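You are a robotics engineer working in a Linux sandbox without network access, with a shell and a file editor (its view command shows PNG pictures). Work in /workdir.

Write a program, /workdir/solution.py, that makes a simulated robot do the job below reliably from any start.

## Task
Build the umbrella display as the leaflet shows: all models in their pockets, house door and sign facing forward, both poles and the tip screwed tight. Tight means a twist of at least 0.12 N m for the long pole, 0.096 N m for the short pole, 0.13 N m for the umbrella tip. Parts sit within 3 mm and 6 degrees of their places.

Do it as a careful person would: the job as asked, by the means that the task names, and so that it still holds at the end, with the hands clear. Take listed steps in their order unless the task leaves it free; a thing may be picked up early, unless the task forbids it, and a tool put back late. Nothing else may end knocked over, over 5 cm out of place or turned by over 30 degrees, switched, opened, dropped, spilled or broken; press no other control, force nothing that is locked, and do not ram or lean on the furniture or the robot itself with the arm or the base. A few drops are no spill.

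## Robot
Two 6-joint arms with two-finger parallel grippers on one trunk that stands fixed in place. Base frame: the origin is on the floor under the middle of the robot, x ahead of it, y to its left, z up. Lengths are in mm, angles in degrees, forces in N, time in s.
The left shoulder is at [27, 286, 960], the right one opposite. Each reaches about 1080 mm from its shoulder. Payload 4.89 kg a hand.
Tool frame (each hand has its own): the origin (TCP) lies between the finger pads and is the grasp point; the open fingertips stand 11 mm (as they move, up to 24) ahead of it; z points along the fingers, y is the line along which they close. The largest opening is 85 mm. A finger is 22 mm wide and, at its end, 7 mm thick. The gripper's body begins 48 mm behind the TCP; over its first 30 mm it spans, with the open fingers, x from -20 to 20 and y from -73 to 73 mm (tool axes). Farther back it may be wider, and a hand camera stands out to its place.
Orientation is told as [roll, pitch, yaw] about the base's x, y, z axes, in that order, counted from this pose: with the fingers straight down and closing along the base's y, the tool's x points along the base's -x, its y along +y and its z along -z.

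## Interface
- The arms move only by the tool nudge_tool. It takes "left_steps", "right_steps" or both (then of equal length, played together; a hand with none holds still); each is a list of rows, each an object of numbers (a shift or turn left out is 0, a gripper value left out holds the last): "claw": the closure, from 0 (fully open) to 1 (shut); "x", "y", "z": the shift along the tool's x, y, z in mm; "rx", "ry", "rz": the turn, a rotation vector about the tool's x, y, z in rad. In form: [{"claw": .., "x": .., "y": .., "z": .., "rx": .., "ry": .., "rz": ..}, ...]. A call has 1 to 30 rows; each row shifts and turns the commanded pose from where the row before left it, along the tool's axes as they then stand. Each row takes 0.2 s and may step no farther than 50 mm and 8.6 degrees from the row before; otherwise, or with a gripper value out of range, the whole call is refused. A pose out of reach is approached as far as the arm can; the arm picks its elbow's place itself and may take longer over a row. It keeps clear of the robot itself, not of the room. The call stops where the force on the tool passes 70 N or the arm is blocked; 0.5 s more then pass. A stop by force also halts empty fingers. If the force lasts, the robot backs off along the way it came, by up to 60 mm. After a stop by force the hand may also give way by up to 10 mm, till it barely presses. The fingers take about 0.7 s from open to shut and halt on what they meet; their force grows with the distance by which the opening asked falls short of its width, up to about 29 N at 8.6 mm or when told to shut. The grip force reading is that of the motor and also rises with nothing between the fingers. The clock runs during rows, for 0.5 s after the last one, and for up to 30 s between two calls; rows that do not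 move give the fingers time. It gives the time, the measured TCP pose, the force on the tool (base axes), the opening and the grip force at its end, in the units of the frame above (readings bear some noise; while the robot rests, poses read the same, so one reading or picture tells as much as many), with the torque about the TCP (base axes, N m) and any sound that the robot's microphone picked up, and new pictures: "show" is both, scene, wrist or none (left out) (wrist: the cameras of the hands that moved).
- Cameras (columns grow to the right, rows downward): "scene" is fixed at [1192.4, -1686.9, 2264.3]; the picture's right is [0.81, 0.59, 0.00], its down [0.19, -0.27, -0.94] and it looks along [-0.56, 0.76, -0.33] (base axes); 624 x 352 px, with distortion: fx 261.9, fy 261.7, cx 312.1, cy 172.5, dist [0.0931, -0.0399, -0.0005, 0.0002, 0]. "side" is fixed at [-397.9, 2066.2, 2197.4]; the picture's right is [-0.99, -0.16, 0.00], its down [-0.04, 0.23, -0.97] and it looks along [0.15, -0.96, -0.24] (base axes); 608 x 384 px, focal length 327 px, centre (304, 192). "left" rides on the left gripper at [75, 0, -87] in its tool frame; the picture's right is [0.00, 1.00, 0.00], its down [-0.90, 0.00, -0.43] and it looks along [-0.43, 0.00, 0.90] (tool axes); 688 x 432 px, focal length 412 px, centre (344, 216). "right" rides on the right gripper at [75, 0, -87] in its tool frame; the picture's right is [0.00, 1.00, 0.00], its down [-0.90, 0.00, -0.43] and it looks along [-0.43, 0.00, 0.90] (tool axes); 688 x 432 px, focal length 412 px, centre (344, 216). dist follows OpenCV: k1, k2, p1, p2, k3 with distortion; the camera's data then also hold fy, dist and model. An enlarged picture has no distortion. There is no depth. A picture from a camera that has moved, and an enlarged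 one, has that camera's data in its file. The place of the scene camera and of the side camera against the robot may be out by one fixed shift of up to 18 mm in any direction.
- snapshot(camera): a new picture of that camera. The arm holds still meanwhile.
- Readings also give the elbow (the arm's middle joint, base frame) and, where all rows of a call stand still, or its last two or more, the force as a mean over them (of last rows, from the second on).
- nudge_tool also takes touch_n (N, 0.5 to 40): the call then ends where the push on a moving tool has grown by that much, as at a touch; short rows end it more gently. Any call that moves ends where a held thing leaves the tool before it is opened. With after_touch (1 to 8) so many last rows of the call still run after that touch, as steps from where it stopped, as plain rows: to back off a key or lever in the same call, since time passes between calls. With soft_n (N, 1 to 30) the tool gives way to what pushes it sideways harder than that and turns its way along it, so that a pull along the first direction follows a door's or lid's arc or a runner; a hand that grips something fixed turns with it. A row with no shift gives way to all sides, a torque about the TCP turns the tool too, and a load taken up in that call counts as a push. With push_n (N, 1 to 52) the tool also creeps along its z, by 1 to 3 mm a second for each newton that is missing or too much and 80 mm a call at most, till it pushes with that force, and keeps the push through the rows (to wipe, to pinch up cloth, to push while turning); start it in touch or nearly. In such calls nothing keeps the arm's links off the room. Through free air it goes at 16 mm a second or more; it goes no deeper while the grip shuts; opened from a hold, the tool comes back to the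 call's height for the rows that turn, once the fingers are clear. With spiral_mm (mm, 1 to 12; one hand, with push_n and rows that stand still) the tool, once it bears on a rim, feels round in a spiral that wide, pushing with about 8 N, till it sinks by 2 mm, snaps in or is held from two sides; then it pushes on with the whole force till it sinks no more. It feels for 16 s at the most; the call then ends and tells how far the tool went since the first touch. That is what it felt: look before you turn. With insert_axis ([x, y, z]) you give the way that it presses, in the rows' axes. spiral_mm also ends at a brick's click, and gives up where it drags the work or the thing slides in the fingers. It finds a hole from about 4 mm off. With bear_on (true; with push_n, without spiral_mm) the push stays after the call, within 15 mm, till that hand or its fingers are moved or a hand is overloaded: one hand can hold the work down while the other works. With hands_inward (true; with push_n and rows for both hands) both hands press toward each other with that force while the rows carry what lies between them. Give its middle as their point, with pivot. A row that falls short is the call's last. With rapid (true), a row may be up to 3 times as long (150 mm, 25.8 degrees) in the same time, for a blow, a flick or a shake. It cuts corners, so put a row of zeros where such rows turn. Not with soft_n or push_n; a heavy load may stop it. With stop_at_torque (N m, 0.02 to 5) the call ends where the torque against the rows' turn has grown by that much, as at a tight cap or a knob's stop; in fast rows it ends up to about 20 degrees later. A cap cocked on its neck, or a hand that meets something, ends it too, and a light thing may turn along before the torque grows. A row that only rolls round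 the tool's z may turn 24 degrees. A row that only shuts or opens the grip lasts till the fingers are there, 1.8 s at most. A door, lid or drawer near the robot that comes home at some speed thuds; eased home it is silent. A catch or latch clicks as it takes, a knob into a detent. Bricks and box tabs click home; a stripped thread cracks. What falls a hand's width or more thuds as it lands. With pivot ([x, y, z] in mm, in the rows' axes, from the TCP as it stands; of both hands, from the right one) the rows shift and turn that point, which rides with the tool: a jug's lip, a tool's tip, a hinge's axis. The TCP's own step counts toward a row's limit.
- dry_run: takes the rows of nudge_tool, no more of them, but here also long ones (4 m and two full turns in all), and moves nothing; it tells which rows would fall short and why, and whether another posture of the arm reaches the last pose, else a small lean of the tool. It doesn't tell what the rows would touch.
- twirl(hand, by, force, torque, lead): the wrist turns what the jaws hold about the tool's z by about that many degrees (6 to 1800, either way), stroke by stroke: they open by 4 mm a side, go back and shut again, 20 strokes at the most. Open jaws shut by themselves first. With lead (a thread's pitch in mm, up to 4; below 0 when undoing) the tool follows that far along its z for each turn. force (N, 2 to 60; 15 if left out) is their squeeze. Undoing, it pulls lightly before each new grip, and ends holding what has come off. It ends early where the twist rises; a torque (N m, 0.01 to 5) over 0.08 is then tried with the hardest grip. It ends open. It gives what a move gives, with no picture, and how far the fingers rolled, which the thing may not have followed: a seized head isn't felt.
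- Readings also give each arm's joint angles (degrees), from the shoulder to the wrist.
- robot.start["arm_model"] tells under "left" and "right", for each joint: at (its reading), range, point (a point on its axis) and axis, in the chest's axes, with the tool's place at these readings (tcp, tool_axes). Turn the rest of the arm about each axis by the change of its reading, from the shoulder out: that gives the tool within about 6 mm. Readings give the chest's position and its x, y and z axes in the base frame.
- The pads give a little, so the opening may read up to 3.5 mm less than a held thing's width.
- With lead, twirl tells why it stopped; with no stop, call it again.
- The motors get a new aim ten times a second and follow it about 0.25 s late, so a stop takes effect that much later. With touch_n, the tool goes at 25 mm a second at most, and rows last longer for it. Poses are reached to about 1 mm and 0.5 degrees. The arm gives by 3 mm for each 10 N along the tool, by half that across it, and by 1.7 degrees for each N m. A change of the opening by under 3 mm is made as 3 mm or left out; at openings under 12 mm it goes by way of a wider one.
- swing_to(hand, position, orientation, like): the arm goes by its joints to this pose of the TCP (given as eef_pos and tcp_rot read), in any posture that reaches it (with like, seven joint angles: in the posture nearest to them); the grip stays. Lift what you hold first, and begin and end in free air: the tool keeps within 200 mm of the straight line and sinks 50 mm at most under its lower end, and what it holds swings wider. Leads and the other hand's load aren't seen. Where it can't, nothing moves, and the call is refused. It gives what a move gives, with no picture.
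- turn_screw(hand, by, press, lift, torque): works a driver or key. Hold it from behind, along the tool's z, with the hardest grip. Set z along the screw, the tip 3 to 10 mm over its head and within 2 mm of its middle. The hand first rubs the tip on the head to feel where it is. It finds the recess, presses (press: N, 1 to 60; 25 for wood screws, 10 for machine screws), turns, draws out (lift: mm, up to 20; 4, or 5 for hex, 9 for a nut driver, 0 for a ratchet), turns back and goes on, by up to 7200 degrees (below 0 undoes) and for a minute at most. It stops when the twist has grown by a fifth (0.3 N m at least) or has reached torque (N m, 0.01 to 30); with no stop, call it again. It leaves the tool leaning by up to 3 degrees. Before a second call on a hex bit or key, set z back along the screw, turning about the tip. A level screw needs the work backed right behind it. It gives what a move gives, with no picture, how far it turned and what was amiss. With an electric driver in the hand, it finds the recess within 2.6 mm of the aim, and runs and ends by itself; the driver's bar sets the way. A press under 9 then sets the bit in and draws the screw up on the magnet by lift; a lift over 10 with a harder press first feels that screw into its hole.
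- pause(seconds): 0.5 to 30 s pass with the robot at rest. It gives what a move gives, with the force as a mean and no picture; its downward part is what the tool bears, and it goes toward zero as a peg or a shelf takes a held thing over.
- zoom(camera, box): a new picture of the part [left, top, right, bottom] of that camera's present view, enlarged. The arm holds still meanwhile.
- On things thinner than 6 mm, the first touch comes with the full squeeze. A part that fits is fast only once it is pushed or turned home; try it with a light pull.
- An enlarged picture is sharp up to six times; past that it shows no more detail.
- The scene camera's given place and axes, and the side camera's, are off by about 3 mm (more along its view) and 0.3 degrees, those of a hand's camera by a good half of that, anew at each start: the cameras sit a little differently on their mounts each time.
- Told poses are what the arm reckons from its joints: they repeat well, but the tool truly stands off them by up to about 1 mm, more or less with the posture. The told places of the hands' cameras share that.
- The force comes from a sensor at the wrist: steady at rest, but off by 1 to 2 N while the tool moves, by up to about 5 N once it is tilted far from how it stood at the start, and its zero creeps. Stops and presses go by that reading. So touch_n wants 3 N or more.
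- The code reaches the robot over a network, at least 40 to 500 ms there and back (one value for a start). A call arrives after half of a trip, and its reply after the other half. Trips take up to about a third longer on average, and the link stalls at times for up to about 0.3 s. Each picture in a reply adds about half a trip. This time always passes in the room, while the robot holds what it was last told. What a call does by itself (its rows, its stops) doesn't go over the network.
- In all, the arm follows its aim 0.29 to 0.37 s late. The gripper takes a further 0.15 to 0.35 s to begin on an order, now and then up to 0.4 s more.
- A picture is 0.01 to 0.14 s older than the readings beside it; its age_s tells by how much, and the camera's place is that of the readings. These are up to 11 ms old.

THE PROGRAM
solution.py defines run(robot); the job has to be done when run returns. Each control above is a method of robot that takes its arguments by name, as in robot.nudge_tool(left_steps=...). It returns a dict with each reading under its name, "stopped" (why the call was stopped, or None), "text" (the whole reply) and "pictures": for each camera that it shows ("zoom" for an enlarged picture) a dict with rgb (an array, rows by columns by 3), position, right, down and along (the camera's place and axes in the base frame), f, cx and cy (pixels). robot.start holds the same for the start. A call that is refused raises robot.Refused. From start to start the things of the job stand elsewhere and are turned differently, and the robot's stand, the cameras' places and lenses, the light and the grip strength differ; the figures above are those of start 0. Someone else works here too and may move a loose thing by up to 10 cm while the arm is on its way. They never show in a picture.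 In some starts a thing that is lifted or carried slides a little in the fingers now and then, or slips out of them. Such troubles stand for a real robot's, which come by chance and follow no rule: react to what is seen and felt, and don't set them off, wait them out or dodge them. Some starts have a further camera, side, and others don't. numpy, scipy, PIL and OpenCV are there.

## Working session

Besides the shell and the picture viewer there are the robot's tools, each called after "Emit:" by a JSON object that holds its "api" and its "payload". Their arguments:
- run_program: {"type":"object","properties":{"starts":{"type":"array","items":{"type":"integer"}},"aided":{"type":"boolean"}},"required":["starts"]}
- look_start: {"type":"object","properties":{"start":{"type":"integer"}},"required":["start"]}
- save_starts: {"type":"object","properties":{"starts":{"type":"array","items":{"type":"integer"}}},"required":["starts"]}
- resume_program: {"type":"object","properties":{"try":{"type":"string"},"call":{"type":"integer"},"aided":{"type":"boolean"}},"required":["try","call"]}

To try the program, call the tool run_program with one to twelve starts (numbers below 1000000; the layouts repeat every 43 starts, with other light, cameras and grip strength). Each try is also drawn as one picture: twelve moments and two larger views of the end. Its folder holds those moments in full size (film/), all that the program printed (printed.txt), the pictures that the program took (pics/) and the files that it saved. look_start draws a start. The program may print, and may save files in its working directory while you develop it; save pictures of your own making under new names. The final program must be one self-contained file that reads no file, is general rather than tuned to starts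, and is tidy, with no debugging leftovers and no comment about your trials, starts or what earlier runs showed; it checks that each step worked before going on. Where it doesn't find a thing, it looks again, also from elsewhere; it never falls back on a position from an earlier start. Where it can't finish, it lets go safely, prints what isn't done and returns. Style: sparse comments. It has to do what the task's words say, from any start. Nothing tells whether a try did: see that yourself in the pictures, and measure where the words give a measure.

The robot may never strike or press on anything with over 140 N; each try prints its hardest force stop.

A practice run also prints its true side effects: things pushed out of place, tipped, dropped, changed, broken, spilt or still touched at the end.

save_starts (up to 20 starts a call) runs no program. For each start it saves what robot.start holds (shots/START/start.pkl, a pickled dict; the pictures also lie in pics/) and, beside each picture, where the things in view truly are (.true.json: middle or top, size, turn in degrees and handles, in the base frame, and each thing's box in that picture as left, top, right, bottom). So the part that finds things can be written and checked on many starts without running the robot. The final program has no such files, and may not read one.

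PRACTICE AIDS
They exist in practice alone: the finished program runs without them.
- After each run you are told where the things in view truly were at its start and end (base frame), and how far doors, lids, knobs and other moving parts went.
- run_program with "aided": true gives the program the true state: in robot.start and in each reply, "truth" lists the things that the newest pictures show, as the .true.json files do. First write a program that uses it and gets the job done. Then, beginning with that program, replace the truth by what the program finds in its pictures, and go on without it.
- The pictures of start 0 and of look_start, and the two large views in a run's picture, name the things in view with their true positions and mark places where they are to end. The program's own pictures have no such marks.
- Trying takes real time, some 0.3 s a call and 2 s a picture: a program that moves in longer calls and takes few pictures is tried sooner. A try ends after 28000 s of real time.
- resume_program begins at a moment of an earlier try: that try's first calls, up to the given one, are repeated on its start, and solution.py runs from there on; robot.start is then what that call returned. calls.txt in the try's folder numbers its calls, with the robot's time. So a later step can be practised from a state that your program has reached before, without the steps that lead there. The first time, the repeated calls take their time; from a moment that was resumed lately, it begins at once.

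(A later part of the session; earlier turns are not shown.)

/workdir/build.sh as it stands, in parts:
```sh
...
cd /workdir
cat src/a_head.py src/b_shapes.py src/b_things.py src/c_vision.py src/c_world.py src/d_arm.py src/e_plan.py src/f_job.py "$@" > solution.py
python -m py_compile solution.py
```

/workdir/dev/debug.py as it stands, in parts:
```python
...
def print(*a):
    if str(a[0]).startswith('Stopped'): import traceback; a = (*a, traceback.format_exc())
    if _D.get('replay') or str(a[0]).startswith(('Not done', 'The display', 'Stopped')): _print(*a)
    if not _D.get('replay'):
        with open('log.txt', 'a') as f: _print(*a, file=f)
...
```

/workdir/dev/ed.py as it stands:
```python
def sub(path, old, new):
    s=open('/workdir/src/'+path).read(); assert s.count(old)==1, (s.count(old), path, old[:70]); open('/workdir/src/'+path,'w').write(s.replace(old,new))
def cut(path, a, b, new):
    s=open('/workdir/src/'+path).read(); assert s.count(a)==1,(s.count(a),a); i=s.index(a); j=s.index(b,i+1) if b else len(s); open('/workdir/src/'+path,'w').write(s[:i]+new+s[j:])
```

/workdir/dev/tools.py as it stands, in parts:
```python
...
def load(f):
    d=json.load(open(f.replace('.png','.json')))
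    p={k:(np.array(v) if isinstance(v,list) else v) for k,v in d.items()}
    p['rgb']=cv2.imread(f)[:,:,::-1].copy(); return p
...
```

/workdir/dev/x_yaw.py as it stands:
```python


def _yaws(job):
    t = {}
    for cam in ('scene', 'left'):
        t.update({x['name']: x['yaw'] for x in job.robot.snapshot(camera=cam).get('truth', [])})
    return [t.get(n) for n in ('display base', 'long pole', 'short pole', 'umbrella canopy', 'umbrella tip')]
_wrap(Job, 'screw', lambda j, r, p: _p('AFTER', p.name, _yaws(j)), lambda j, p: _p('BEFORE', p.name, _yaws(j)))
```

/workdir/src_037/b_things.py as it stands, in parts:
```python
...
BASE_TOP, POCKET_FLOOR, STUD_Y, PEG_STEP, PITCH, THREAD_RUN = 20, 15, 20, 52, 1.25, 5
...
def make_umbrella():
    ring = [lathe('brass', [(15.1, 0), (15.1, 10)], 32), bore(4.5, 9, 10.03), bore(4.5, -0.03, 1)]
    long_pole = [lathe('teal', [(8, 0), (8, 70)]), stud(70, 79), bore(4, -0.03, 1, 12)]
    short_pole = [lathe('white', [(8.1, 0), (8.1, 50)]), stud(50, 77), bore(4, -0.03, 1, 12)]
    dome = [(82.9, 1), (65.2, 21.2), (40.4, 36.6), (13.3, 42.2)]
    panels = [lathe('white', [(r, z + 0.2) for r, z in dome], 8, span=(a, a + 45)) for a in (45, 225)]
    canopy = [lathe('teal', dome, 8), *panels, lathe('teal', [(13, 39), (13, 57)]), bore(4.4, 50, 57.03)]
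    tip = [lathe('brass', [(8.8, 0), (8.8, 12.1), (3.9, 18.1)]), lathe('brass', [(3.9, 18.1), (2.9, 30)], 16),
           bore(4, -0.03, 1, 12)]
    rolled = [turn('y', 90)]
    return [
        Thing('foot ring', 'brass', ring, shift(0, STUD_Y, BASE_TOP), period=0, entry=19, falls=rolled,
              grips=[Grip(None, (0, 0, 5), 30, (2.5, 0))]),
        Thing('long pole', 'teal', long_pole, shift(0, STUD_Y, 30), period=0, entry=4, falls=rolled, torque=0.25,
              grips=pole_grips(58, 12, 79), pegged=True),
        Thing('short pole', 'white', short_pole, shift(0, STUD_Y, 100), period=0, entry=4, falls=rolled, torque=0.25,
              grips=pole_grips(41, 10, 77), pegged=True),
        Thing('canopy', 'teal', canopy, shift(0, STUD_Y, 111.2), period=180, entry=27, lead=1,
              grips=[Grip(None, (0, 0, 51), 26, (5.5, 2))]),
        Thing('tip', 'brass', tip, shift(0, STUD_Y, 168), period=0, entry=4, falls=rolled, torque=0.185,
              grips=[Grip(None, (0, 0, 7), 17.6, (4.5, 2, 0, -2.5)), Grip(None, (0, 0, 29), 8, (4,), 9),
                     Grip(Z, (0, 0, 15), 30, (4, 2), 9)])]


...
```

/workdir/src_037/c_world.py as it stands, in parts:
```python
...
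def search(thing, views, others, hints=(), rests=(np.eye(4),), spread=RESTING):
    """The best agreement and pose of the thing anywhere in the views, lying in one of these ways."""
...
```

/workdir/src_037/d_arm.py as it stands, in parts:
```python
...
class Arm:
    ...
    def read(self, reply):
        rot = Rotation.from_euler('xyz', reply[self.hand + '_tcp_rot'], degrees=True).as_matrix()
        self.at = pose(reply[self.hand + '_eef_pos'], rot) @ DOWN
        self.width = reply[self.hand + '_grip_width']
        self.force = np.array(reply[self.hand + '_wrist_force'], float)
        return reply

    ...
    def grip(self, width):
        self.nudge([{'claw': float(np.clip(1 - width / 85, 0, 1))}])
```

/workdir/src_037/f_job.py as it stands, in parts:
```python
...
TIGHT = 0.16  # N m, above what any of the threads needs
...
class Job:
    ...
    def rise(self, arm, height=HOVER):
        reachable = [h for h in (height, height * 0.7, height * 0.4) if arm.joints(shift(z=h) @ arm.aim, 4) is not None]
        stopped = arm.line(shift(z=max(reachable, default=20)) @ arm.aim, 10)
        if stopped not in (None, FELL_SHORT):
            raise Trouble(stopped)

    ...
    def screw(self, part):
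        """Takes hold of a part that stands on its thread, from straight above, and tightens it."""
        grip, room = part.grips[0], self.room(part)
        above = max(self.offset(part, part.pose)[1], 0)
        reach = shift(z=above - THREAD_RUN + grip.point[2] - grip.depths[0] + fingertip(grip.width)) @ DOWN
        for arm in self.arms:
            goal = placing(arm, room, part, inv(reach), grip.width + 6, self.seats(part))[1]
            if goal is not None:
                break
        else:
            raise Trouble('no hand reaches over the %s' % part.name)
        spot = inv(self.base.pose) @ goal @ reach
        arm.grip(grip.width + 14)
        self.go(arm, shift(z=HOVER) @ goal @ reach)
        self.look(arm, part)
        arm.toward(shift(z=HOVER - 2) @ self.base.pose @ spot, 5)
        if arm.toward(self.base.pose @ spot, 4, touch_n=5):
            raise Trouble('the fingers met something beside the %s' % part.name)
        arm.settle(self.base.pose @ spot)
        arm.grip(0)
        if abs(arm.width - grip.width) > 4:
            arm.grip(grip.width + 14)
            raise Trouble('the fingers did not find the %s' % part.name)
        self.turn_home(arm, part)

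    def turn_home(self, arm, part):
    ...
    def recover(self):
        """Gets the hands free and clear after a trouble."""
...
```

Emit:
{"api": "resume_program", "payload": {"try": "037_start136", "call": 438, "aided": true}}

```text
start 136: the program ran to its end; ended at 1350 s after 81 calls; force stops 0; side effects: none; picture: runs/039_start136/film.png
truly, at the start (base frame, mm): display house middle [595.0, -4.0, 763.0], turned 41.0 degrees; display boat middle [605.0, -138.0, 755.0], turned -146.0 degrees; display car middle [728.0, -72.0, 755.0], turned 113.0 degrees; display sign middle [586.0, 127.0, 760.0], turned 105.0 degrees; foot ring middle [930.0, 186.0, 745.0], turned -43.0 degrees; umbrella canopy middle [771.0, 348.0, 768.0], turned -168.0 degrees; long pole middle [905.0, -174.0, 789.0], turned -60.0 degrees; short pole middle [879.0, -129.0, 788.0], turned -60.0 degrees; umbrella tip middle [791.0, -135.0, 749.0], turned 167.0 degrees; memory stick middle [725.0, 525.0, 773.0], turned -90.0 degrees; antenna middle [795.0, 525.0, 778.0], turned -90.0 degrees; display base middle [770.0, 105.0, 759.0], turned -90.0 degrees; driving monitor middle [695.0, 580.0, 768.0], turned -90.0 degrees; driving monitor middle [760.0, 580.0, 768.0], turned -90.0 degrees; plug-in holder middle [760.0, 558.0, 750.0], turned -90.0 degrees; pole board middle [879.0, -129.0, 753.0], turned -60.0 degrees
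truly, at the end (base frame, mm): display house middle [802.0, 159.0, 777.0], turned -90.0 degrees; display car middle [744.0, 105.0, 769.0], turned -90.0 degrees; display sign middle [701.0, 105.0, 774.0], turned -90.0 degrees; umbrella canopy middle [790.0, 105.0, 880.0], turned 84.0 degrees; umbrella tip middle [790.0, 105.0, 923.0], turned 159.0 degrees; display base middle [770.0, 105.0, 759.0], turned -90.0 degrees; pole board middle [879.0, -131.0, 753.0], turned -60.0 degrees; leaflet middle [1071.0, 218.0, 873.0], turned -90.0 degrees
{'by': 1020, 'force': 15, 'torque': 0.185} 415.0 5 t the wrist rose to the torque asked for [90.0, 174.0]
-26:-0.10 92,176 | -24:-0.10 95,178 | -21:-0.11 97,-179 | -19:-0.09 99,-177 | -16:-0.09 102,-174 | -14:-0.13 104,-172 | -11:-0.07 107,-169 | -9:-0.06 109,-167 | -6:-0.03 111,-165 | -4:-0.02 114,-162 | -1:-0.02 116,-159 | 1:-0.01 119,-157 | 4:0.01 121,-154 | 7:0.03 124,-152
4:0.04 122,-154 | 2:0.07 119,-157 | -1:0.09 117,-159 | -3:0.07 114,-162 | -6:0.12 112,-164 | -8:0.13 109,-166 | -11:0.14 107,-169 | -13:0.15 105,-171 | -15:0.15 102,-173 | -18:0.18 100,-176 | -21:0.19 97,-178 | -23:0.21 95,179 | -26:0.18 93,177 | -28:0.23 91,175 | -31:0.20 90,173 | -33:0.26 90,171 | -36:0.30 89,169 | -38:0.26 88,167 | -40:0.35 88,166 | -43:0.33 87,164 | -45:0.35 86,161 | -48:0.38 84,159
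open 0.044
```

```bash
cd /workdir; grep -n "def turn_home" -A16 src/f_job.py; ./show.sh runs/037_start139 | sed -n 1,62p | cut -c1-170
```

```text
588:    def turn_home(self, arm, part):
589-        for _ in range(2):
590-            reply = arm.read(self.robot.twirl(hand=arm.hand, by=1020, force=15, torque=part.torque, lead=PITCH))
591-            arm.aim = arm.at.copy()
592-            why = reply['stopped'] or ''
593-            reached = re.search(r'about ([\d.]+) N m', why)
594-            part.tight = 'torque asked for' in why or bool(reached and float(reached[1]) >= TIGHT)
595-            if why:
596-                break
597-        part.pose = self.base.pose @ part.seat
598-        arm.grip(part.grips[0].width + 14)
599-        self.rise(arm)
600-
601-    def recover(self):
602-        """Gets the hands free and clear after a trouble."""
603-        for arm in self.arms:
604-            arm.resync()
[29] calibrated left [0.28 -0.06 -0.37 0.04 0.12 0.04] [721.66 4.94 741.43 0.08 -0.07 -90.1]
[29] survey []
[29] == house
[31] find1 0.95 l [722.4 -157.9 740.8] off [219.5 -15.9 0.4 165.9] err [1.5 0. 1.9] yaw -0 tilt 0/0
[33] find2 0.83 l [722.1 -157.8 741.4] off [219.5 -14.6 0.3 165.9] err [1.2 0.1 2.4] yaw -0 tilt 0/0
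[33] plan house left cost 0.6 grip 1 34 open 49 lean 0/0 goal [753.37 59.38 756.26]
house: the house has moved
[41] find1 0.96 l [742.4 -234.5 740.7] off [294. -16.1 0.5 164.6] err [1.5 -1.7 1.7] yaw 1 tilt 0/0
[43] find1 0.95 l [742. -234. 741.] off [293.6 -15.8 0.4 164.1] err [1.2 -1. 2.1] yaw 0 tilt 0/0
[45] find2 0.94 l [741.6 -234. 741.9] off [293.6 -15. 0.2 164.1] err [0.6 -1. 2.9] yaw 0 tilt 0/0
[59] calibrated right [1.04 0.09 1.66 -0.04 -0.25 0.09] [719.64 5.94 739. 0.07 -0.02 -90.06]
[61] find1 0.73 r [740. -232.2 739.] off [292.3 -15.9 0.3 164.4] err [-1.2 0.8 0.] yaw 0 tilt 0/0
[65] find2 0.67 l [741.2 -233.4 742.8] off [293.5 -12. 0.1 164.3] err [0.1 -0.4 3.9] yaw 0 tilt 0/0
[65] plan house right cost 2.2 grip 1 34 open 49 lean 0/0 goal [752.34 59.86 754.92]
[78] took house width 34.0
[80] hold stayed 0.90 same -0.8 q 0.17 est-true [0.3 -0.9 -3.6] tilt 0/0 off [-0.6 0.8 27.5]
[83] hold stayed 0.81 same -0.1 q 0.14 est-true [-0.4 -0.9 -2.7] tilt 0/0 off [0.5 -1. 12.5]
[88] sink MISS 2.4
[91] hold stayed 0.81 same -0.1 q 0.16 est-true [0.2 -0.8 -3.3] tilt 0/0 off [1.7 -0.1 12.2]
[95] sink MISS 2.5
[98] hold stayed 0.90 same -0.3 q 0.15 est-true [-0.5 -1. -3.6] tilt 0/0 off [-1. -0. 12.2]
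[102] sink MISS 8.0
[105] hold stayed 0.85 same -0.3 q 0.17 est-true [-0.3 -0.8 -3.2] tilt 0/0 off [0.9 1.1 12.]
[112] sink MISS 7.1
[115] hold stayed 0.84 same 0.0 q 0.16 est-true [0.3 -1.2 -2.7] tilt 0/0 off [-0.5 -1.3 12.5]
[118] sink MISS 2.3
[121] hold stayed 0.77 same 0.0 q 0.16 est-true [0.3 -1.6 -2.5] tilt 0/0 off [-0.7 1.4 12.2]
[124] sink MISS 6.8
[127] hold stayed 0.75 same 0.8 q 0.16 est-true [-0.5 -1.1 -3.3] tilt 0/1 off [1. -1.3 12.]
[137] sink MISS 2.4
[140] hold stayed 0.74 same -0.5 q 0.15 est-true [0.2 -0.3 -3.2] tilt 0/0 off [2.6 -0.3 11.9]
[145] sink MISS 2.2
[148] hold stayed 0.81 same -0.1 q 0.16 est-true [0.3 -0.6 -2.7] tilt 0/0 off [-2.5 0.1 12.5]
[152] sink MISS 8.2
[155] hold stayed 0.74 same 0.4 q 0.19 est-true [0.1 -1. -3.3] tilt 0/0 off [0.6 3. 11.9]
[161] sink MISS 7.1
[164] hold stayed 0.73 same -0.2 q 0.19 est-true [-0.4 -0.7 -2.7] tilt 0/0 off [-0.1 -2.7 12.4]
[167] sink MISS 8.1
[170] hold stayed 0.70 same -0.1 q 0.15 est-true [-0.6 -1.1 -3.1] tilt 0/0 off [4.3 -0.2 11.9]
[176] sink MISS 8.3
[179] hold stayed 0.80 same -0.2 q 0.17 est-true [-0.2 -1.1 -3.1] tilt 0/0 off [-4.3 -0.2 11.9]
[182] sink MISS 8.2
house: the house does not go in
[186] hold stayed 0.75 same 0.6 q 0.37 est-true [0.2 -0.5 -3.1] tilt 0/0 off [-80.5 -166.7 8.2]
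[194] find1 0.92 l [586.3 141.6 741.8] off [188.8 -13.5 0.2 165.7] err [1.3 -0.4 2.8] yaw -180 tilt 0/0
[196] find2 0.81 l [586.6 141.5 741.3] off [188.5 -14. 0. 14.1] err [1.5 -0.5 2.3] yaw -0 tilt 0/0
[196] plan house left cost 0.4 grip 1 34 open 49 lean 0/0 goal [755.58 58.08 755.72]
[208] took house width 33.6
[210] hold stayed 0.97 same 0.0 q 0.97 est-true [-0.9 0.7 -1.3] tilt 0/0 off [0.6 2.6 26.2]
[213] hold stayed 0.98 same -0.2 q 0.96 est-true [-0.5 0.9 -1.8] tilt 0/0 off [-0.8 0.1 11.4]
[215] sink in -1.0
[220] find1 0.78 l [753.3 58.7 755.6] off [0.4 -0.3 0.2 0.6] err [1.2 -0.4 2.7] yaw 0 tilt 0/0
[222] find2 0.69 l [753.3 58.9 755.4] off [0.3 -1.3 0.2 0.5] err [1.2 -0.2 2.5] yaw 0 tilt 0/0
[222] INSTALLED house cpu 70
[222] == boat
[224] find1 0.77 l [625.1 -161.1 741.3] off [174.5 -14.4 0.1 118.1] err [1. -0.1 1.8] yaw 0 tilt 0/0
[226] find2 0.76 l [625. -161.1 741.5] off [173.5 -14.8 0.4 118.1] err [0.9 -0.1 2.1] yaw 0 tilt 1/0
[226] plan boat left cost 0.4 grip 0 16 open 31 lean 0/0 goal [755.92 -47.23 756.5]
[236] took boat width 16.0
[238] hold stayed 0.86 same 0.4 q 0.29 est-true [0.2 -0.8 -1.8] tilt 0/0 off [-1.4 2.1 24.7]
[241] hold stayed 0.83 same 0.2 q 0.30 est-true [0.2 -0.4 -1.5] tilt 0/1 off [-0.9 -0.7 11.4]
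[248] sink in -0.6
```

```bash
cd /workdir; python - <<'E'
import glob,re,collections
import numpy as np
H=collections.defaultdict(list)
for f in sorted(glob.glob('runs/02[7-9]*/log.txt')+glob.glob('runs/03*/log.txt')):
    part=hand=None
    for l in open(f):
        m=re.search(r'plan (.*?) (left|right) cost',l)
        if m: part,hand=m[1],m[2]
        m=re.search(r'sink (in|MISS) (-?[\d.]+)',l)
        if m: H[('model' if part in('house','boat','sign','car') else part,hand,m[1])].append(float(m[2]))
for k in sorted(H):
    v=np.array(H[k]); print(k,len(v),np.percentile(v,[0,5,25,50,75,95,100]).round(1), sorted(v)[:14] if k[2]=='MISS' and k[0]=='model' else '')
E
grep -n "def sink" -A16 src/f_job.py
```

```text
('canopy', 'left', 'MISS') 9 [27.3 27.3 27.4 28.  28.2 28.4 28.6] 
('canopy', 'left', 'in') 43 [0.2 0.3 0.5 0.9 1.2 1.5 1.8] 
('foot ring', 'left', 'in') 52 [-1.9 -0.8 -0.5 -0.3  0.   0.4  0.6] 
('long pole', 'left', 'MISS') 35 [2.7 3.3 3.5 3.8 4.4 4.9 5. ] 
('long pole', 'left', 'in') 37 [-2.  -1.2 -0.3  0.2  0.5  1.1  1.7] 
('long pole', 'right', 'MISS') 15 [3.4 3.5 3.8 3.9 4.9 6.4 6.5] 
('long pole', 'right', 'in') 10 [-0.3 -0.3 -0.1  0.3  1.1  2.5  2.5] 
('model', 'left', 'MISS') 6 [3.2 3.3 3.7 4.2 4.9 5.5 5.6] [np.float64(3.2), np.float64(3.6), np.float64(4.1), np.float64(4.4), np.float64(5.1), np.float64(5.6)]
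('model', 'left', 'in') 213 [-4.4 -1.8 -1.1 -0.8 -0.4  0.   1.9] 
('model', 'right', 'MISS') 24 [2.2 2.3 2.7 4.4 7.1 8.2 8.3] [np.float64(2.2), np.float64(2.3), np.float64(2.4), np.float64(2.4), np.float64(2.5), np.float64(2.5), np.float64(2.8), np.float64(3.2), np.float64(3.8), np.float64(3.9), np.float64(4.0), np.float64(4.0), np.float64(4.7), np.float64(5.1)]
('model', 'right', 'in') 4 [-1.2 -1.1 -0.9 -0.3  0.5  1.   1.1] 
('short pole', 'left', 'MISS') 43 [-6.4 -5.9 -5.   4.2  4.8  5.1  5.2] 
('short pole', 'left', 'in') 46 [-1.3 -0.8  0.4  0.6  0.8  1.1  3.4] 
('short pole', 'right', 'MISS') 2 [6.2 6.2 6.2 6.2 6.3 6.3 6.3] 
('short pole', 'right', 'in') 3 [0.9 1.  1.2 1.4 2.  2.4 2.5] 
('tip', 'left', 'MISS') 35 [2.4 2.5 3.  3.5 3.8 4.2 5.2] 
('tip', 'left', 'in') 36 [-1.6 -1.2 -0.9 -0.5  0.1  2.9  3.3] 
('tip', 'right', 'in') 3 [0.8 0.9 1.3 1.8 2.9 3.8 4. ] 
540:    def sink(self, arm, part, short, free):
541-        """Lowers the load from just above its place; returns whether it went in."""
542-        if part.torque:
543-            self.lower(arm, short() + 5, 3, 0.5)
544-            self.ease(arm, free)
545-            return self.is_caught(arm, free)
546-        self.lower(arm, short() + 6)
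547-        if short() > 2:
548-            self.lower(arm, short() + 4, 9)
549-            self.ease(arm, free)
550-        if 2 < short() < part.entry - 4:
551-            arm.press(8, 2)
552-            self.ease(arm, free)
553-        return short() < 2 or part.entry - short() > 7
554-
555-    def true_up(self, arm, goal):
556-        """Turns the load about its stud to face as the goal does."""
```

```bash
cd /workdir; python - <<'E'
import glob,re,collections
for f in sorted(glob.glob('runs/02[5-9]*/log.txt')+glob.glob('runs/03*/log.txt')):
    part=hand=None; seq=[]
    def flush():
        if seq and part in('house','boat','sign','car') and (hand=='right' or len(seq)>1): print(f[5:-8],part,hand,seq)
    for l in open(f):
        m=re.search(r'plan (.*?) (left|right) cost',l)
        if m: flush(); part,hand,seq=m[1],m[2],[]
        m=re.search(r'sink (in|MISS) (-?[\d.]+)',l)
        if m: seq.append(m[1][0]+m[2])
    flush()
E
```

```text
027_start95 sign left ['M3.6', 'M4.4', 'i-0.2']
027_start96 sign right ['M4.0', 'M5.2', 'M3.9', 'M4.0', 'M3.8', 'M2.8', 'M2.5', 'M4.7', 'M3.2', 'i1.1']
030_start106 boat left ['M4.1', 'M5.6', 'i1.5']
031_start112 car right ['i-1.2']
031_start132 house right ['i-0.8']
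032_start112 car right ['M5.1', 'M6.4', 'i0.3']
037_start137 car left ['M3.2', 'M5.1', 'i-0.4']
037_start139 house right ['M2.4', 'M2.5', 'M8.0', 'M7.1', 'M2.3', 'M6.8', 'M2.4', 'M2.2', 'M8.2', 'M7.1', 'M8.1', 'M8.3', 'M8.2']
```

```bash
cd /workdir; python - <<'E'
exec(open('dev/ed.py').read())
cut('f_job.py',"    def turn_home(self, arm, part):","    def recover(self):",'''    def twirl(self, arm, part, degrees):
        """Screws the part on by that much at most; returns whether a twist that is tight enough ended it."""
        reply = arm.read(self.robot.twirl(hand=arm.hand, by=degrees, force=15, torque=part.torque, lead=PITCH))
        arm.aim = arm.at.copy()
        why = reply['stopped'] or ''
        reached = re.search(r'about ([\\d.]+) N m', why)
        return 'torque asked for' in why or bool(reached and float(reached[1]) >= TIGHT)

''')
sub('f_job.py',"        self.turn_home(arm, part)\n","""        seated = self.twirl(arm, part, 1020) or self.twirl(arm, part, 1020)
        part.tight = seated and self.twirl(arm, part, 90)  # a fresh grip has to meet the twist again
        part.pose = self.base.pose @ part.seat
        arm.grip(grip.width + 14)
        self.rise(arm)
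""")
sub('f_job.py',"return short() < 2 or part.entry - short() > 7","return short() < 2.8 or part.entry - short() > 7")
sub('b_things.py',"torque=0.185","torque=0.19")
E
grep -n "def screw" -A42 src/f_job.py; ./build.sh dev/debug.py dev/x_yaw.py
```

```text
563:    def screw(self, part):
564-        """Takes hold of a part that stands on its thread, from straight above, and tightens it."""
565-        grip, room = part.grips[0], self.room(part)
566-        above = max(self.offset(part, part.pose)[1], 0)
567-        reach = shift(z=above - THREAD_RUN + grip.point[2] - grip.depths[0] + fingertip(grip.width)) @ DOWN
568-        for arm in self.arms:
569-            goal = placing(arm, room, part, inv(reach), grip.width + 6, self.seats(part))[1]
570-            if goal is not None:
571-                break
572-        else:
573-            raise Trouble('no hand reaches over the %s' % part.name)
574-        spot = inv(self.base.pose) @ goal @ reach
575-        arm.grip(grip.width + 14)
576-        self.go(arm, shift(z=HOVER) @ goal @ reach)
577-        self.look(arm, part)
578-        arm.toward(shift(z=HOVER - 2) @ self.base.pose @ spot, 5)
579-        if arm.toward(self.base.pose @ spot, 4, touch_n=5):
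580-            raise Trouble('the fingers met something beside the %s' % part.name)
581-        arm.settle(self.base.pose @ spot)
582-        arm.grip(0)
583-        if abs(arm.width - grip.width) > 4:
584-            arm.grip(grip.width + 14)
585-            raise Trouble('the fingers did not find the %s' % part.name)
586-        seated = self.twirl(arm, part, 1020) or self.twirl(arm, part, 1020)
587-        part.tight = seated and self.twirl(arm, part, 90)  # a fresh grip has to meet the twist again
588-        part.pose = self.base.pose @ part.seat
589-        arm.grip(grip.width + 14)
590-        self.rise(arm)
591-
592-    def twirl(self, arm, part, degrees):
593-        """Screws the part on by that much at most; returns whether a twist that is tight enough ended it."""
594-        reply = arm.read(self.robot.twirl(hand=arm.hand, by=degrees, force=15, torque=part.torque, lead=PITCH))
595-        arm.aim = arm.at.copy()
596-        why = reply['stopped'] or ''
597-        reached = re.search(r'about ([\d.]+) N m', why)
598-        return 'torque asked for' in why or bool(reached and float(reached[1]) >= TIGHT)
599-
600-    def recover(self):
601-        """Gets the hands free and clear after a trouble."""
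602-        for arm in self.arms:
603-            arm.resync()
604-            if arm.load and arm.width < arm.grip_width - 8:
605-                part, arm.load = arm.load, None
```

Emit:
{"api": "run_program", "payload": {"starts": [146,147,148,149,150,151,152,153,154,155,156,157], "aided": true}}

```text
start 146: the program ran to its end; ended at 1239 s after 433 calls; force stops 0; side effects: none; picture: runs/040_start146/film.png
truly, at the start (base frame, mm): display house middle [514.0, 243.0, 763.0], turned -19.0 degrees; display boat middle [591.0, 79.0, 755.0], turned 22.0 degrees; display car middle [586.0, -32.0, 755.0], turned 66.0 degrees; display sign middle [564.0, 409.0, 760.0], turned -92.0 degrees; foot ring middle [588.0, 282.0, 745.0], turned 31.0 degrees; umbrella canopy middle [747.0, 450.0, 768.0], turned 32.0 degrees; long pole middle [769.0, -45.0, 789.0], turned -105.0 degrees; short pole middle [782.0, 5.0, 788.0], turned -105.0 degrees; umbrella tip middle [645.0, -112.0, 749.0], turned -136.0 degrees; memory stick middle [675.0, 625.0, 773.0], turned -90.0 degrees; antenna middle [745.0, 625.0, 778.0], turned -90.0 degrees; display base middle [720.0, 205.0, 759.0], turned -90.0 degrees; driving monitor middle [645.0, 680.0, 768.0], turned -90.0 degrees; plug-in holder middle [710.0, 658.0, 750.0], turned -90.0 degrees; driving monitor middle [710.0, 680.0, 768.0], turned -90.0 degrees; pole board middle [782.0, 5.0, 753.0], turned -105.0 degrees
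truly, at the end (base frame, mm): display house middle [752.0, 260.0, 777.0], turned -90.0 degrees; display boat middle [754.0, 154.0, 769.0], turned -90.0 degrees; display car middle [694.0, 206.0, 769.0], turned -90.0 degrees; display sign middle [651.0, 206.0, 774.0], turned -90.0 degrees; foot ring middle [740.0, 206.0, 765.0], turned 23.0 degrees; umbrella canopy middle [740.0, 205.0, 880.0], turned -93.0 degrees; umbrella tip middle [740.0, 206.0, 923.0], turned 151.0 degrees; driving monitor middle [645.0, 680.0, 768.0], turned -90.0 degrees
The display is built.

start 147: the program ran to its end; ended at 1524 s after 556 calls; force stops 0; side effects: none; picture: runs/040_start147/film.png
truly, at the start (base frame, mm): display house middle [584.0, -248.0, 763.0], turned 171.0 degrees; display boat middle [623.0, -97.0, 755.0], turned 156.0 degrees; display car middle [709.0, -193.0, 755.0], turned 94.0 degrees; display sign middle [600.0, 130.0, 760.0], turned 123.0 degrees; foot ring middle [602.0, 295.0, 745.0], turned 53.0 degrees; umbrella canopy middle [781.0, 272.0, 768.0], turned -82.0 degrees; long pole middle [819.0, -261.0, 789.0], turned -92.0 degrees; short pole middle [821.0, -209.0, 788.0], turned -92.0 degrees; umbrella tip middle [715.0, -318.0, 755.0], turned -170.0 degrees; display base middle [770.0, 5.0, 759.0], turned -90.0 degrees; pole board middle [821.0, -209.0, 753.0], turned -92.0 degrees
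truly, at the end (base frame, mm): display house middle [802.0, 59.0, 777.0], turned -90.0 degrees; display car middle [745.0, 5.0, 769.0], turned -90.0 degrees; display sign middle [701.0, 5.0, 774.0], turned -90.0 degrees; umbrella canopy middle [790.0, 4.0, 879.0], turned -90.0 degrees; umbrella tip middle [791.0, 5.0, 923.0], turned -8.0 degrees
The display is built.

start 148: the program ran to its end; ended at 1445 s after 421 calls; force stops 0; side effects: none; picture: runs/040_start148/film.png
truly, at the start (base frame, mm): display house middle [443.0, -167.0, 763.0], turned -94.0 degrees; display boat middle [463.0, 118.0, 755.0], turned 59.0 degrees; display car middle [381.0, -60.0, 755.0], turned -5.0 degrees; display sign middle [665.0, 320.0, 760.0], turned -123.0 degrees; foot ring middle [535.0, 270.0, 745.0], turned -146.0 degrees; umbrella canopy middle [801.0, 193.0, 768.0], turned 15.0 degrees; long pole middle [478.0, -240.0, 789.0], turned -132.0 degrees; short pole middle [513.0, -202.0, 788.0], turned -132.0 degrees; pole board middle [513.0, -202.0, 753.0], turned -132.0 degrees; leaflet middle [835.0, -174.0, 873.0], turned -145.0 degrees; display base middle [619.0, 25.0, 759.0], turned -135.0 degrees
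truly, at the end (base frame, mm): display house middle [680.0, 41.0, 777.0], turned -135.0 degrees; display boat middle [606.0, -36.0, 769.0], turned -135.0 degrees; display car middle [601.0, 43.0, 769.0], turned -135.0 degrees; display sign middle [570.0, 73.0, 774.0], turned -135.0 degrees; umbrella canopy middle [633.0, 11.0, 880.0], turned 39.0 degrees; umbrella tip middle [633.0, 10.0, 923.0], turned 97.0 degrees
Not done: canopy

start 149: the program ran to its end; ended at 2130 s after 693 calls; force stops 0; side effects: none; picture: runs/040_start149/film.png
truly, at the start (base frame, mm): display house middle [657.0, -13.0, 763.0], turned 109.0 degrees; display boat middle [733.0, -12.0, 755.0], turned -123.0 degrees; display car middle [619.0, 198.0, 755.0], turned -143.0 degrees; display sign middle [609.0, 366.0, 760.0], turned -158.0 degrees; foot ring middle [591.0, -66.0, 745.0], turned -155.0 degrees; umbrella canopy middle [827.0, 389.0, 768.0], turned -90.0 degrees; long pole middle [834.0, -89.0, 789.0], turned -115.0 degrees; short pole middle [856.0, -42.0, 788.0], turned -115.0 degrees; umbrella tip middle [806.0, -51.0, 749.0], turned -15.0 degrees; display base middle [770.0, 155.0, 759.0], turned -90.0 degrees; memory stick middle [725.0, 575.0, 773.0], turned -90.0 degrees; pole board middle [856.0, -42.0, 753.0], turned -115.0 degrees; antenna middle [795.0, 575.0, 778.0], turned -90.0 degrees; driving monitor middle [695.0, 630.0, 768.0], turned -90.0 degrees
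truly, at the end (base frame, mm): display house middle [802.0, 210.0, 777.0], turned -90.0 degrees; display boat middle [805.0, 104.0, 769.0], turned -90.0 degrees; display car middle [745.0, 155.0, 769.0], turned -90.0 degrees; display sign middle [702.0, 156.0, 774.0], turned -90.0 degrees; foot ring middle [790.0, 156.0, 765.0], turned 58.0 degrees; umbrella canopy middle [827.0, 389.0, 768.0], turned -90.0 degrees; long pole middle [790.0, 156.0, 809.0], turned -67.0 degrees; short pole middle [790.0, 156.0, 879.0], turned -103.0 degrees; umbrella tip middle [806.0, -51.0, 749.0], turned -15.0 degrees; driving monitor middle [695.0, 630.0, 768.0], turned -90.0 degrees
Not done: short pole, canopy, tip

start 150: the program ran to its end; ended at 1695 s after 580 calls; force stops 0; side effects: none; picture: runs/040_start150/film.png
truly, at the start (base frame, mm): display house middle [542.0, -74.0, 763.0], turned -175.0 degrees; display boat middle [524.0, -159.0, 755.0], turned -161.0 degrees; display car middle [643.0, -184.0, 755.0], turned -41.0 degrees; display sign middle [526.0, 206.0, 760.0], turned 120.0 degrees; foot ring middle [503.0, 65.0, 745.0], turned 59.0 degrees; umbrella canopy middle [836.0, 277.0, 768.0], turned 79.0 degrees; long pole middle [793.0, -268.0, 789.0], turned -93.0 degrees; short pole middle [795.0, -216.0, 788.0], turned -93.0 degrees; umbrella tip middle [816.0, 19.0, 749.0], turned -138.0 degrees; pole board middle [795.0, -216.0, 753.0], turned -93.0 degrees; display base middle [670.0, 5.0, 759.0], turned -90.0 degrees; memory stick middle [625.0, 425.0, 773.0], turned -90.0 degrees; antenna middle [695.0, 425.0, 778.0], turned -90.0 degrees
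truly, at the end (base frame, mm): display house middle [702.0, 59.0, 777.0], turned -90.0 degrees; display boat middle [704.0, -47.0, 769.0], turned -90.0 degrees; display car middle [645.0, 6.0, 769.0], turned -90.0 degrees; display sign middle [601.0, 5.0, 774.0], turned -90.0 degrees; umbrella canopy middle [690.0, 5.0, 879.0], turned 90.0 degrees; long pole middle [690.0, 5.0, 809.0], turned -113.0 degrees; umbrella tip middle [690.0, 5.0, 923.0], turned 167.0 degrees; driving monitor middle [595.0, 480.0, 768.0], turned -90.0 degrees; driving monitor middle [660.0, 480.0, 768.0], turned -90.0 degrees
The display is built.

start 151: the program ran to its end; ended at 2020 s after 655 calls; force stops 0; side effects: none; picture: runs/040_start151/film.png
truly, at the start (base frame, mm): display house middle [583.0, 108.0, 763.0], turned 76.0 degrees; display boat middle [773.0, -39.0, 755.0], turned 105.0 degrees; display car middle [678.0, -59.0, 755.0], turned -92.0 degrees; display sign middle [604.0, 255.0, 760.0], turned -68.0 degrees; foot ring middle [816.0, -102.0, 745.0], turned 114.0 degrees; umbrella canopy middle [759.0, 354.0, 768.0], turned -21.0 degrees; long pole middle [926.0, -118.0, 789.0], turned -88.0 degrees; short pole middle [924.0, -66.0, 788.0], turned -88.0 degrees; umbrella tip middle [641.0, 33.0, 749.0], turned -161.0 degrees; display base middle [770.0, 105.0, 759.0], turned -90.0 degrees
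truly, at the end (base frame, mm): display house middle [803.0, 160.0, 777.0], turned -90.0 degrees; display boat middle [804.0, 54.0, 769.0], turned -90.0 degrees; display car middle [745.0, 106.0, 769.0], turned -90.0 degrees; display sign middle [702.0, 106.0, 774.0], turned -90.0 degrees; umbrella canopy middle [790.0, 105.0, 879.0], turned -95.0 degrees; umbrella tip middle [791.0, 106.0, 923.0], turned -98.0 degrees; driving monitor middle [695.0, 580.0, 768.0], turned -90.0 degrees
The display is built.

start 152: the program ran to its end; ended at 2067 s after 679 calls; force stops 0; side effects: none; picture: runs/040_start152/film.png
truly, at the start (base frame, mm): display house middle [985.0, -103.0, 763.0], turned -140.0 degrees; display boat middle [693.0, -104.0, 755.0], turned -82.0 degrees; display car middle [557.0, -11.0, 755.0], turned 178.0 degrees; display sign middle [507.0, 123.0, 760.0], turned -108.0 degrees; foot ring middle [837.0, 183.0, 745.0], turned -11.0 degrees; umbrella canopy middle [697.0, 356.0, 768.0], turned -145.0 degrees; long pole middle [790.0, -162.0, 789.0], turned -90.0 degrees; short pole middle [790.0, -110.0, 788.0], turned -90.0 degrees; umbrella tip middle [585.0, 117.0, 749.0], turned -180.0 degrees; memory stick middle [675.0, 525.0, 773.0], turned -90.0 degrees; display base middle [720.0, 105.0, 759.0], turned -90.0 degrees; pole board middle [790.0, -110.0, 753.0], turned -90.0 degrees; antenna middle [745.0, 525.0, 778.0], turned -90.0 degrees; driving monitor middle [645.0, 580.0, 768.0], turned -90.0 degrees; plug-in holder middle [710.0, 558.0, 750.0], turned -90.0 degrees; driving monitor middle [710.0, 580.0, 768.0], turned -90.0 degrees
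truly, at the end (base frame, mm): display house middle [752.0, 161.0, 777.0], turned -89.0 degrees; display boat middle [755.0, 54.0, 769.0], turned -89.0 degrees; display car middle [695.0, 106.0, 769.0], turned -90.0 degrees; display sign middle [652.0, 105.0, 774.0], turned -90.0 degrees; foot ring middle [740.0, 106.0, 765.0], turned 16.0 degrees; umbrella canopy middle [697.0, 356.0, 768.0], turned -145.0 degrees; long pole middle [740.0, 106.0, 809.0], turned -135.0 degrees; short pole middle [740.0, 106.0, 879.0], turned -91.0 degrees; umbrella tip middle [585.0, 117.0, 749.0], turned -180.0 degrees; driving monitor middle [645.0, 580.0, 768.0], turned -90.0 degrees
Not done: short pole, canopy, tip

start 153: the program ran to its end; ended at 2196 s after 728 calls; force stops 0; side effects: none; picture: runs/040_start153/film.png
truly, at the start (base frame, mm): display house middle [867.0, -48.0, 763.0], turned 12.0 degrees; display boat middle [603.0, -175.0, 755.0], turned -168.0 degrees; display car middle [601.0, 142.0, 755.0], turned -143.0 degrees; display sign middle [626.0, 408.0, 760.0], turned 19.0 degrees; foot ring middle [664.0, -115.0, 745.0], turned 134.0 degrees; umbrella canopy middle [832.0, 384.0, 768.0], turned 0.0 degrees; long pole middle [751.0, -158.0, 789.0], turned -77.0 degrees; short pole middle [739.0, -107.0, 788.0], turned -77.0 degrees; umbrella tip middle [698.0, -95.0, 749.0], turned -8.0 degrees; display base middle [770.0, 105.0, 759.0], turned -90.0 degrees; pole board middle [739.0, -107.0, 753.0], turned -77.0 degrees
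truly, at the end (base frame, mm): display house middle [801.0, 161.0, 777.0], turned -89.0 degrees; display boat middle [804.0, 56.0, 769.0], turned -89.0 degrees; display car middle [744.0, 107.0, 769.0], turned -90.0 degrees; display sign middle [701.0, 107.0, 774.0], turned -89.0 degrees; foot ring middle [790.0, 108.0, 765.0], turned 160.0 degrees; umbrella canopy middle [832.0, 384.0, 768.0], turned 0.0 degrees; long pole middle [790.0, 107.0, 809.0], turned -76.0 degrees; short pole middle [790.0, 107.0, 879.0], turned -64.0 degrees; umbrella tip middle [698.0, -95.0, 749.0], turned -8.0 degrees; driving monitor middle [695.0, 580.0, 768.0], turned -90.0 degrees
Not done: short pole, canopy, tip

start 154: the program ran to its end; ended at 1388 s after 451 calls; force stops 0; side effects: none; picture: runs/040_start154/film.png
truly, at the start (base frame, mm): display house middle [748.0, -83.0, 763.0], turned 132.0 degrees; display boat middle [591.0, -159.0, 755.0], turned -129.0 degrees; display car middle [922.0, 128.0, 755.0], turned 61.0 degrees; display sign middle [628.0, 278.0, 760.0], turned -67.0 degrees; foot ring middle [581.0, 52.0, 745.0], turned -33.0 degrees; umbrella canopy middle [838.0, 357.0, 768.0], turned 139.0 degrees; long pole middle [863.0, -163.0, 789.0], turned -87.0 degrees; short pole middle [860.0, -111.0, 788.0], turned -87.0 degrees; umbrella tip middle [639.0, 170.0, 749.0], turned -7.0 degrees; display base middle [770.0, 105.0, 759.0], turned -90.0 degrees; memory stick middle [725.0, 525.0, 773.0], turned -90.0 degrees
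truly, at the end (base frame, mm): display house middle [802.0, 159.0, 777.0], turned -90.0 degrees; display boat middle [804.0, 53.0, 769.0], turned -90.0 degrees; display car middle [745.0, 105.0, 769.0], turned -90.0 degrees; display sign middle [702.0, 105.0, 774.0], turned -90.0 degrees; umbrella canopy middle [791.0, 106.0, 880.0], turned 87.0 degrees; umbrella tip middle [790.0, 105.0, 923.0], turned 163.0 degrees; driving monitor middle [695.0, 580.0, 768.0], turned -90.0 degrees
The display is built.

start 155: the program ran to its end; ended at 2079 s after 697 calls; force stops 0; side effects: none; picture: runs/040_start155/film.png
truly, at the start (base frame, mm): display house middle [694.0, -158.0, 763.0], turned -151.0 degrees; display boat middle [596.0, -142.0, 755.0], turned -117.0 degrees; display car middle [673.0, -279.0, 755.0], turned -162.0 degrees; display sign middle [580.0, 215.0, 760.0], turned 72.0 degrees; foot ring middle [600.0, -214.0, 745.0], turned 41.0 degrees; umbrella canopy middle [851.0, 268.0, 768.0], turned -9.0 degrees; long pole middle [773.0, -271.0, 789.0], turned -87.0 degrees; short pole middle [770.0, -219.0, 788.0], turned -87.0 degrees; umbrella tip middle [725.0, -229.0, 749.0], turned -133.0 degrees; display base middle [720.0, 5.0, 759.0], turned -90.0 degrees; leaflet middle [962.0, -85.0, 873.0], turned -81.0 degrees; pole board middle [770.0, -219.0, 753.0], turned -87.0 degrees
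truly, at the end (base frame, mm): display house middle [752.0, 60.0, 777.0], turned -90.0 degrees; display boat middle [755.0, -45.0, 769.0], turned -90.0 degrees; display car middle [695.0, 6.0, 769.0], turned -89.0 degrees; display sign middle [652.0, 6.0, 774.0], turned -90.0 degrees; foot ring middle [741.0, 7.0, 765.0], turned 69.0 degrees; umbrella canopy middle [851.0, 268.0, 768.0], turned -9.0 degrees; long pole middle [741.0, 6.0, 809.0], turned -131.0 degrees; short pole middle [741.0, 6.0, 879.0], turned -58.0 degrees
Not done: short pole, canopy, tip

start 156: the program ran to its end; ended at 2746 s after 858 calls; force stops 0; side effects: none; picture: runs/040_start156/film.png
truly, at the start (base frame, mm): display house middle [680.0, -148.0, 763.0], turned 93.0 degrees; display boat middle [570.0, -128.0, 755.0], turned -62.0 degrees; display car middle [522.0, 28.0, 755.0], turned -40.0 degrees; display sign middle [568.0, 369.0, 760.0], turned 141.0 degrees; foot ring middle [572.0, 256.0, 745.0], turned 47.0 degrees; umbrella canopy middle [796.0, 309.0, 768.0], turned -75.0 degrees; long pole middle [764.0, -223.0, 789.0], turned -90.0 degrees; short pole middle [764.0, -171.0, 788.0], turned -90.0 degrees; umbrella tip middle [799.0, -133.0, 751.0], turned 33.0 degrees; display base middle [720.0, 55.0, 759.0], turned -90.0 degrees; memory stick middle [675.0, 475.0, 773.0], turned -90.0 degrees; antenna middle [745.0, 475.0, 778.0], turned -90.0 degrees; pole board middle [764.0, -171.0, 753.0], turned -90.0 degrees; driving monitor middle [645.0, 530.0, 768.0], turned -90.0 degrees; plug-in holder middle [710.0, 508.0, 750.0], turned -90.0 degrees; driving monitor middle [710.0, 530.0, 768.0], turned -90.0 degrees
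truly, at the end (base frame, mm): display house middle [754.0, 110.0, 777.0], turned -91.0 degrees; display boat middle [755.0, 4.0, 769.0], turned -90.0 degrees; display car middle [695.0, 57.0, 769.0], turned -91.0 degrees; display sign middle [652.0, 57.0, 774.0], turned -91.0 degrees; foot ring middle [741.0, 56.0, 765.0], turned 0.0 degrees; umbrella canopy middle [796.0, 309.0, 768.0], turned -75.0 degrees; long pole middle [741.0, 56.0, 809.0], turned -67.0 degrees; short pole middle [741.0, 56.0, 879.0], turned -159.0 degrees; driving monitor middle [645.0, 530.0, 768.0], turned -90.0 degrees
Not done: short pole, canopy, tip

start 157: the program ran to its end; ended at 1907 s after 633 calls; force stops 0; side effects: none; picture: runs/040_start157/film.png
truly, at the start (base frame, mm): display house middle [579.0, -58.0, 763.0], turned 102.0 degrees; display boat middle [875.0, 150.0, 755.0], turned 25.0 degrees; display car middle [713.0, -16.0, 755.0], turned -42.0 degrees; display sign middle [552.0, 170.0, 760.0], turned -133.0 degrees; umbrella canopy middle [709.0, 448.0, 768.0], turned 55.0 degrees; long pole middle [790.0, -62.0, 789.0], turned -90.0 degrees; short pole middle [790.0, -10.0, 788.0], turned -90.0 degrees; memory stick middle [675.0, 625.0, 773.0], turned -90.0 degrees; antenna middle [745.0, 625.0, 778.0], turned -90.0 degrees; plug-in holder middle [710.0, 658.0, 750.0], turned -90.0 degrees; driving monitor middle [645.0, 680.0, 768.0], turned -90.0 degrees; driving monitor middle [710.0, 680.0, 768.0], turned -90.0 degrees; display base middle [720.0, 205.0, 759.0], turned -90.0 degrees; driving monitor middle [775.0, 680.0, 768.0], turned -90.0 degrees; pole board middle [790.0, -10.0, 753.0], turned -90.0 degrees
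truly, at the end (base frame, mm): display house middle [752.0, 261.0, 777.0], turned -89.0 degrees; display boat middle [755.0, 155.0, 769.0], turned -89.0 degrees; display car middle [695.0, 206.0, 769.0], turned -89.0 degrees; display sign middle [652.0, 206.0, 774.0], turned -89.0 degrees; foot ring middle [740.0, 207.0, 765.0], turned -75.0 degrees; umbrella canopy middle [709.0, 448.0, 768.0], turned 55.0 degrees; long pole middle [740.0, 207.0, 809.0], turned -119.0 degrees; short pole middle [740.0, 207.0, 879.0], turned -110.0 degrees; umbrella tip middle [521.0, 34.0, 749.0], turned -95.0 degrees; driving monitor middle [645.0, 680.0, 768.0], turned -90.0 degrees
Not done: short pole, canopy, tip
```

```bash
cd /workdir; python - <<'E'
import pickle,glob,re
for d in sorted(glob.glob('runs/040*')):
    f=open(d+'/replies.pkl','rb'); i=0; out=[]; prev=None
    while True:
        try: k,kw,o=pickle.load(f)
        except EOFError: break
        if k=='twirl':
            h=kw['hand']; w=o['stopped'] or '-'
            m=re.search(r'about ([\d.]+)',w)
            if kw['by']==90 or w!='-': out.append('%s%.0f/%d:%s'%('' if kw['by']>90 else '+',o['fingers rolled'],o['strokes'], 'T' if 'asked for' in w else m[1] if m else w[:60]))
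        i+=1
    print(d[-3:],' '.join(out[:16]))
E
for r in runs/040*; do echo "${r: -3} $(grep -h 'BEFORE\|AFTER' $r/log.txt | sed -e 's/\[ *[0-9]*\] //; s/\.0//g; s/BEFORE/B/; s/AFTER/A/; s/ pole//; s/None/-/g; s/, /,/g; s/\[-90,/[/; s/long/l/; s/short/s/' | head -8 | tr '\n' ' ')"; done
```

```text
146 421/5:T +1/2:T 446/5:T +12/2:T 454/5:T +1/2:T
147 436/6:T +5/2:T 417/5:T +11/2:T 411/5:T +0/2:T
148 409/5:T +0/2:T 413/5:T +5/2:T 434/6:T +5/2:T
149 437/5:T +90/3:- 11/2:T +90/2:- 0/2:T +90/2:- 151/4:T +16/2:T 417/5:0.23 +90/2:- 151/4:0.23 +90/2:- 151/4:0.24 +90/2:- 191/5:T +90/2:-
150 438/7:T +6/2:T 417/6:0.24 +90/2:- 191/6:T +90/2:- 216/5:T +90/2:- 34/2:T +90/2:- 152/5:T +18/2:T 413/5:T +1/2:T
151 411/6:T +0/2:T 426/6:T +16/2:T 417/5:T +0/2:T
152 454/5:T +90/3:- 152/4:T +50/2:T 418/5:0.23 +90/2:- 152/4:0.22 +90/2:- 211/5:0.20 +90/2:- 152/4:0.22 +90/2:- 152/4:T +90/2:- 152/4:T +90/2:-
153 443/5:T +90/2:- 210/5:T +90/2:- 177/4:0.23 +90/2:- 177/4:0.21 +90/2:- 152/5:0.22 +90/2:- 151/4:0.24 +90/2:- 151/4:0.24 +71/2:T 417/5:0.22 +90/2:-
154 415/5:T +0/2:T 414/7:T +0/2:T 424/6:T +0/2:T
155 443/5:0.23 +90/2:- 151/4:T +90/2:- 152/5:T +34/2:T 416/5:0.22 +90/2:- 151/4:0.21 +90/2:- 151/4:T +90/2:- 151/4:T +90/2:- 151/4:0.24 +90/2:-
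156 442/5:0.24 +90/2:- 151/4:0.23 +90/2:- 162/4:T +90/3:- 151/4:T +90/3:- 151/5:T +90/3:- 151/4:0.22 +90/2:- 66/2:T +90/2:- 151/4:T +90/2:-
157 454/5:T +18/2:T 417/5:0.24 +90/2:- 151/4:T +90/2:- 151/4:T +90/2:- 151/4:T +90/2:- 151/4:0.23 +90/2:- 151/4:0.24 +90/2:- 210/5:T +90/2:-
146 B l [-94,-105,32,-] A l [-100,-105,32,-] B s [-100,180,32,-] A s [-100,166,32,-] B tip [-100,166,-89,170] A tip [-103,162,-93,151] 
147 B l [-79,-92,-82,-] A l [-83,-92,-82,-] B s [-83,-111,-82,-170] A s [-94,-123,-82,-170] B tip [-,-,-89,5] A tip [-,-,-90,-8] 
148 B l [-135,-115,-132,15,-] A l [-135,-122,-,15,-] B s [-135,-122,-117,15,142] A s [-135,-124,-114,15,-] B tip [-135,-,-,46,123] A tip [-135,-,-,39,97] 
149 B l [-35,-115,-90,-15] A l [-41,-115,-90,-15] B l [-41,-115,-90,-15] A l [-42,-115,-90,-15] B l [-42,-115,-90,-15] A l [-43,-115,-90,-15] B l [-43,-115,-90,-15] A l [-44,-115,-90,-15] 
150 B l [-74,-93,79,-138] A l [-92,-,79,-138] B s [-92,-75,79,-138] A s [-104,-87,79,-138] B s [-104,-87,79,-138] A s [-107,-91,79,-138] B s [-107,-91,79,-138] A s [-110,-93,79,-138] 
151 B l [-73,-88,-21,-161] A l [-77,-88,-21,-161] B s [-77,-104,-21,-161] A s [-88,-112,-21,-161] B tip [-87,-112,-88,-76] A tip [-91,-118,-95,-98] 
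152 B l [-114,-,-145,-180] A l [-118,-90,-145,-180] B l [-118,-90,-145,-] A l [-119,-90,-145,-180] B s [-119,-74,-145,-180] A s [-121,-76,-145,-180] B s [-121,-76,-145,-] A s [-123,-79,-145,-180] 
153 B l [-55,-77,0,-8] A l [-58,-77,0,-] B l [-58,-77,0,-8] A l [-60,-77,0,-] B l [-60,-77,0,-] A l [-62,-77,0,-8] B l [-62,-77,0,-8] A l [-64,-77,0,-8] 
154 B l [-129,-,139,-7] A l [-134,-87,139,-7] B s [-134,-48,139,-7] A s [-143,-54,139,-7] B tip [-143,-,91,166] A tip [-144,-,87,163] 
155 B l [-110,-87,-9,-134] A l [-114,-87,-9,-134] B l [-114,-87,-9,-134] A l [-115,-87,-9,-134] B l [-115,-87,-9,-] A l [-117,-87,-9,-134] B s [-117,-43,-9,-] A s [-118,-45,-9,-134] 
156 B l [-35,-90,-75,33] A l [-39,-90,-75,33] B l [-39,-90,-75,33] A l [-41,-90,-75,33] B l [-41,-90,-75,33] A l [-43,-90,-75,33] B l [-43,-90,-75,33] A l [-44,-90,-75,33] 
157 B l [-81,-90,55,-] A l [-99,-90,55,-] B s [-99,-91,55,-95] A s [-101,-93,55,-] B s [-101,-93,55,-] A s [-105,-97,55,-] B s [-105,-97,55,-] A s [-108,-99,55,-95] 
```

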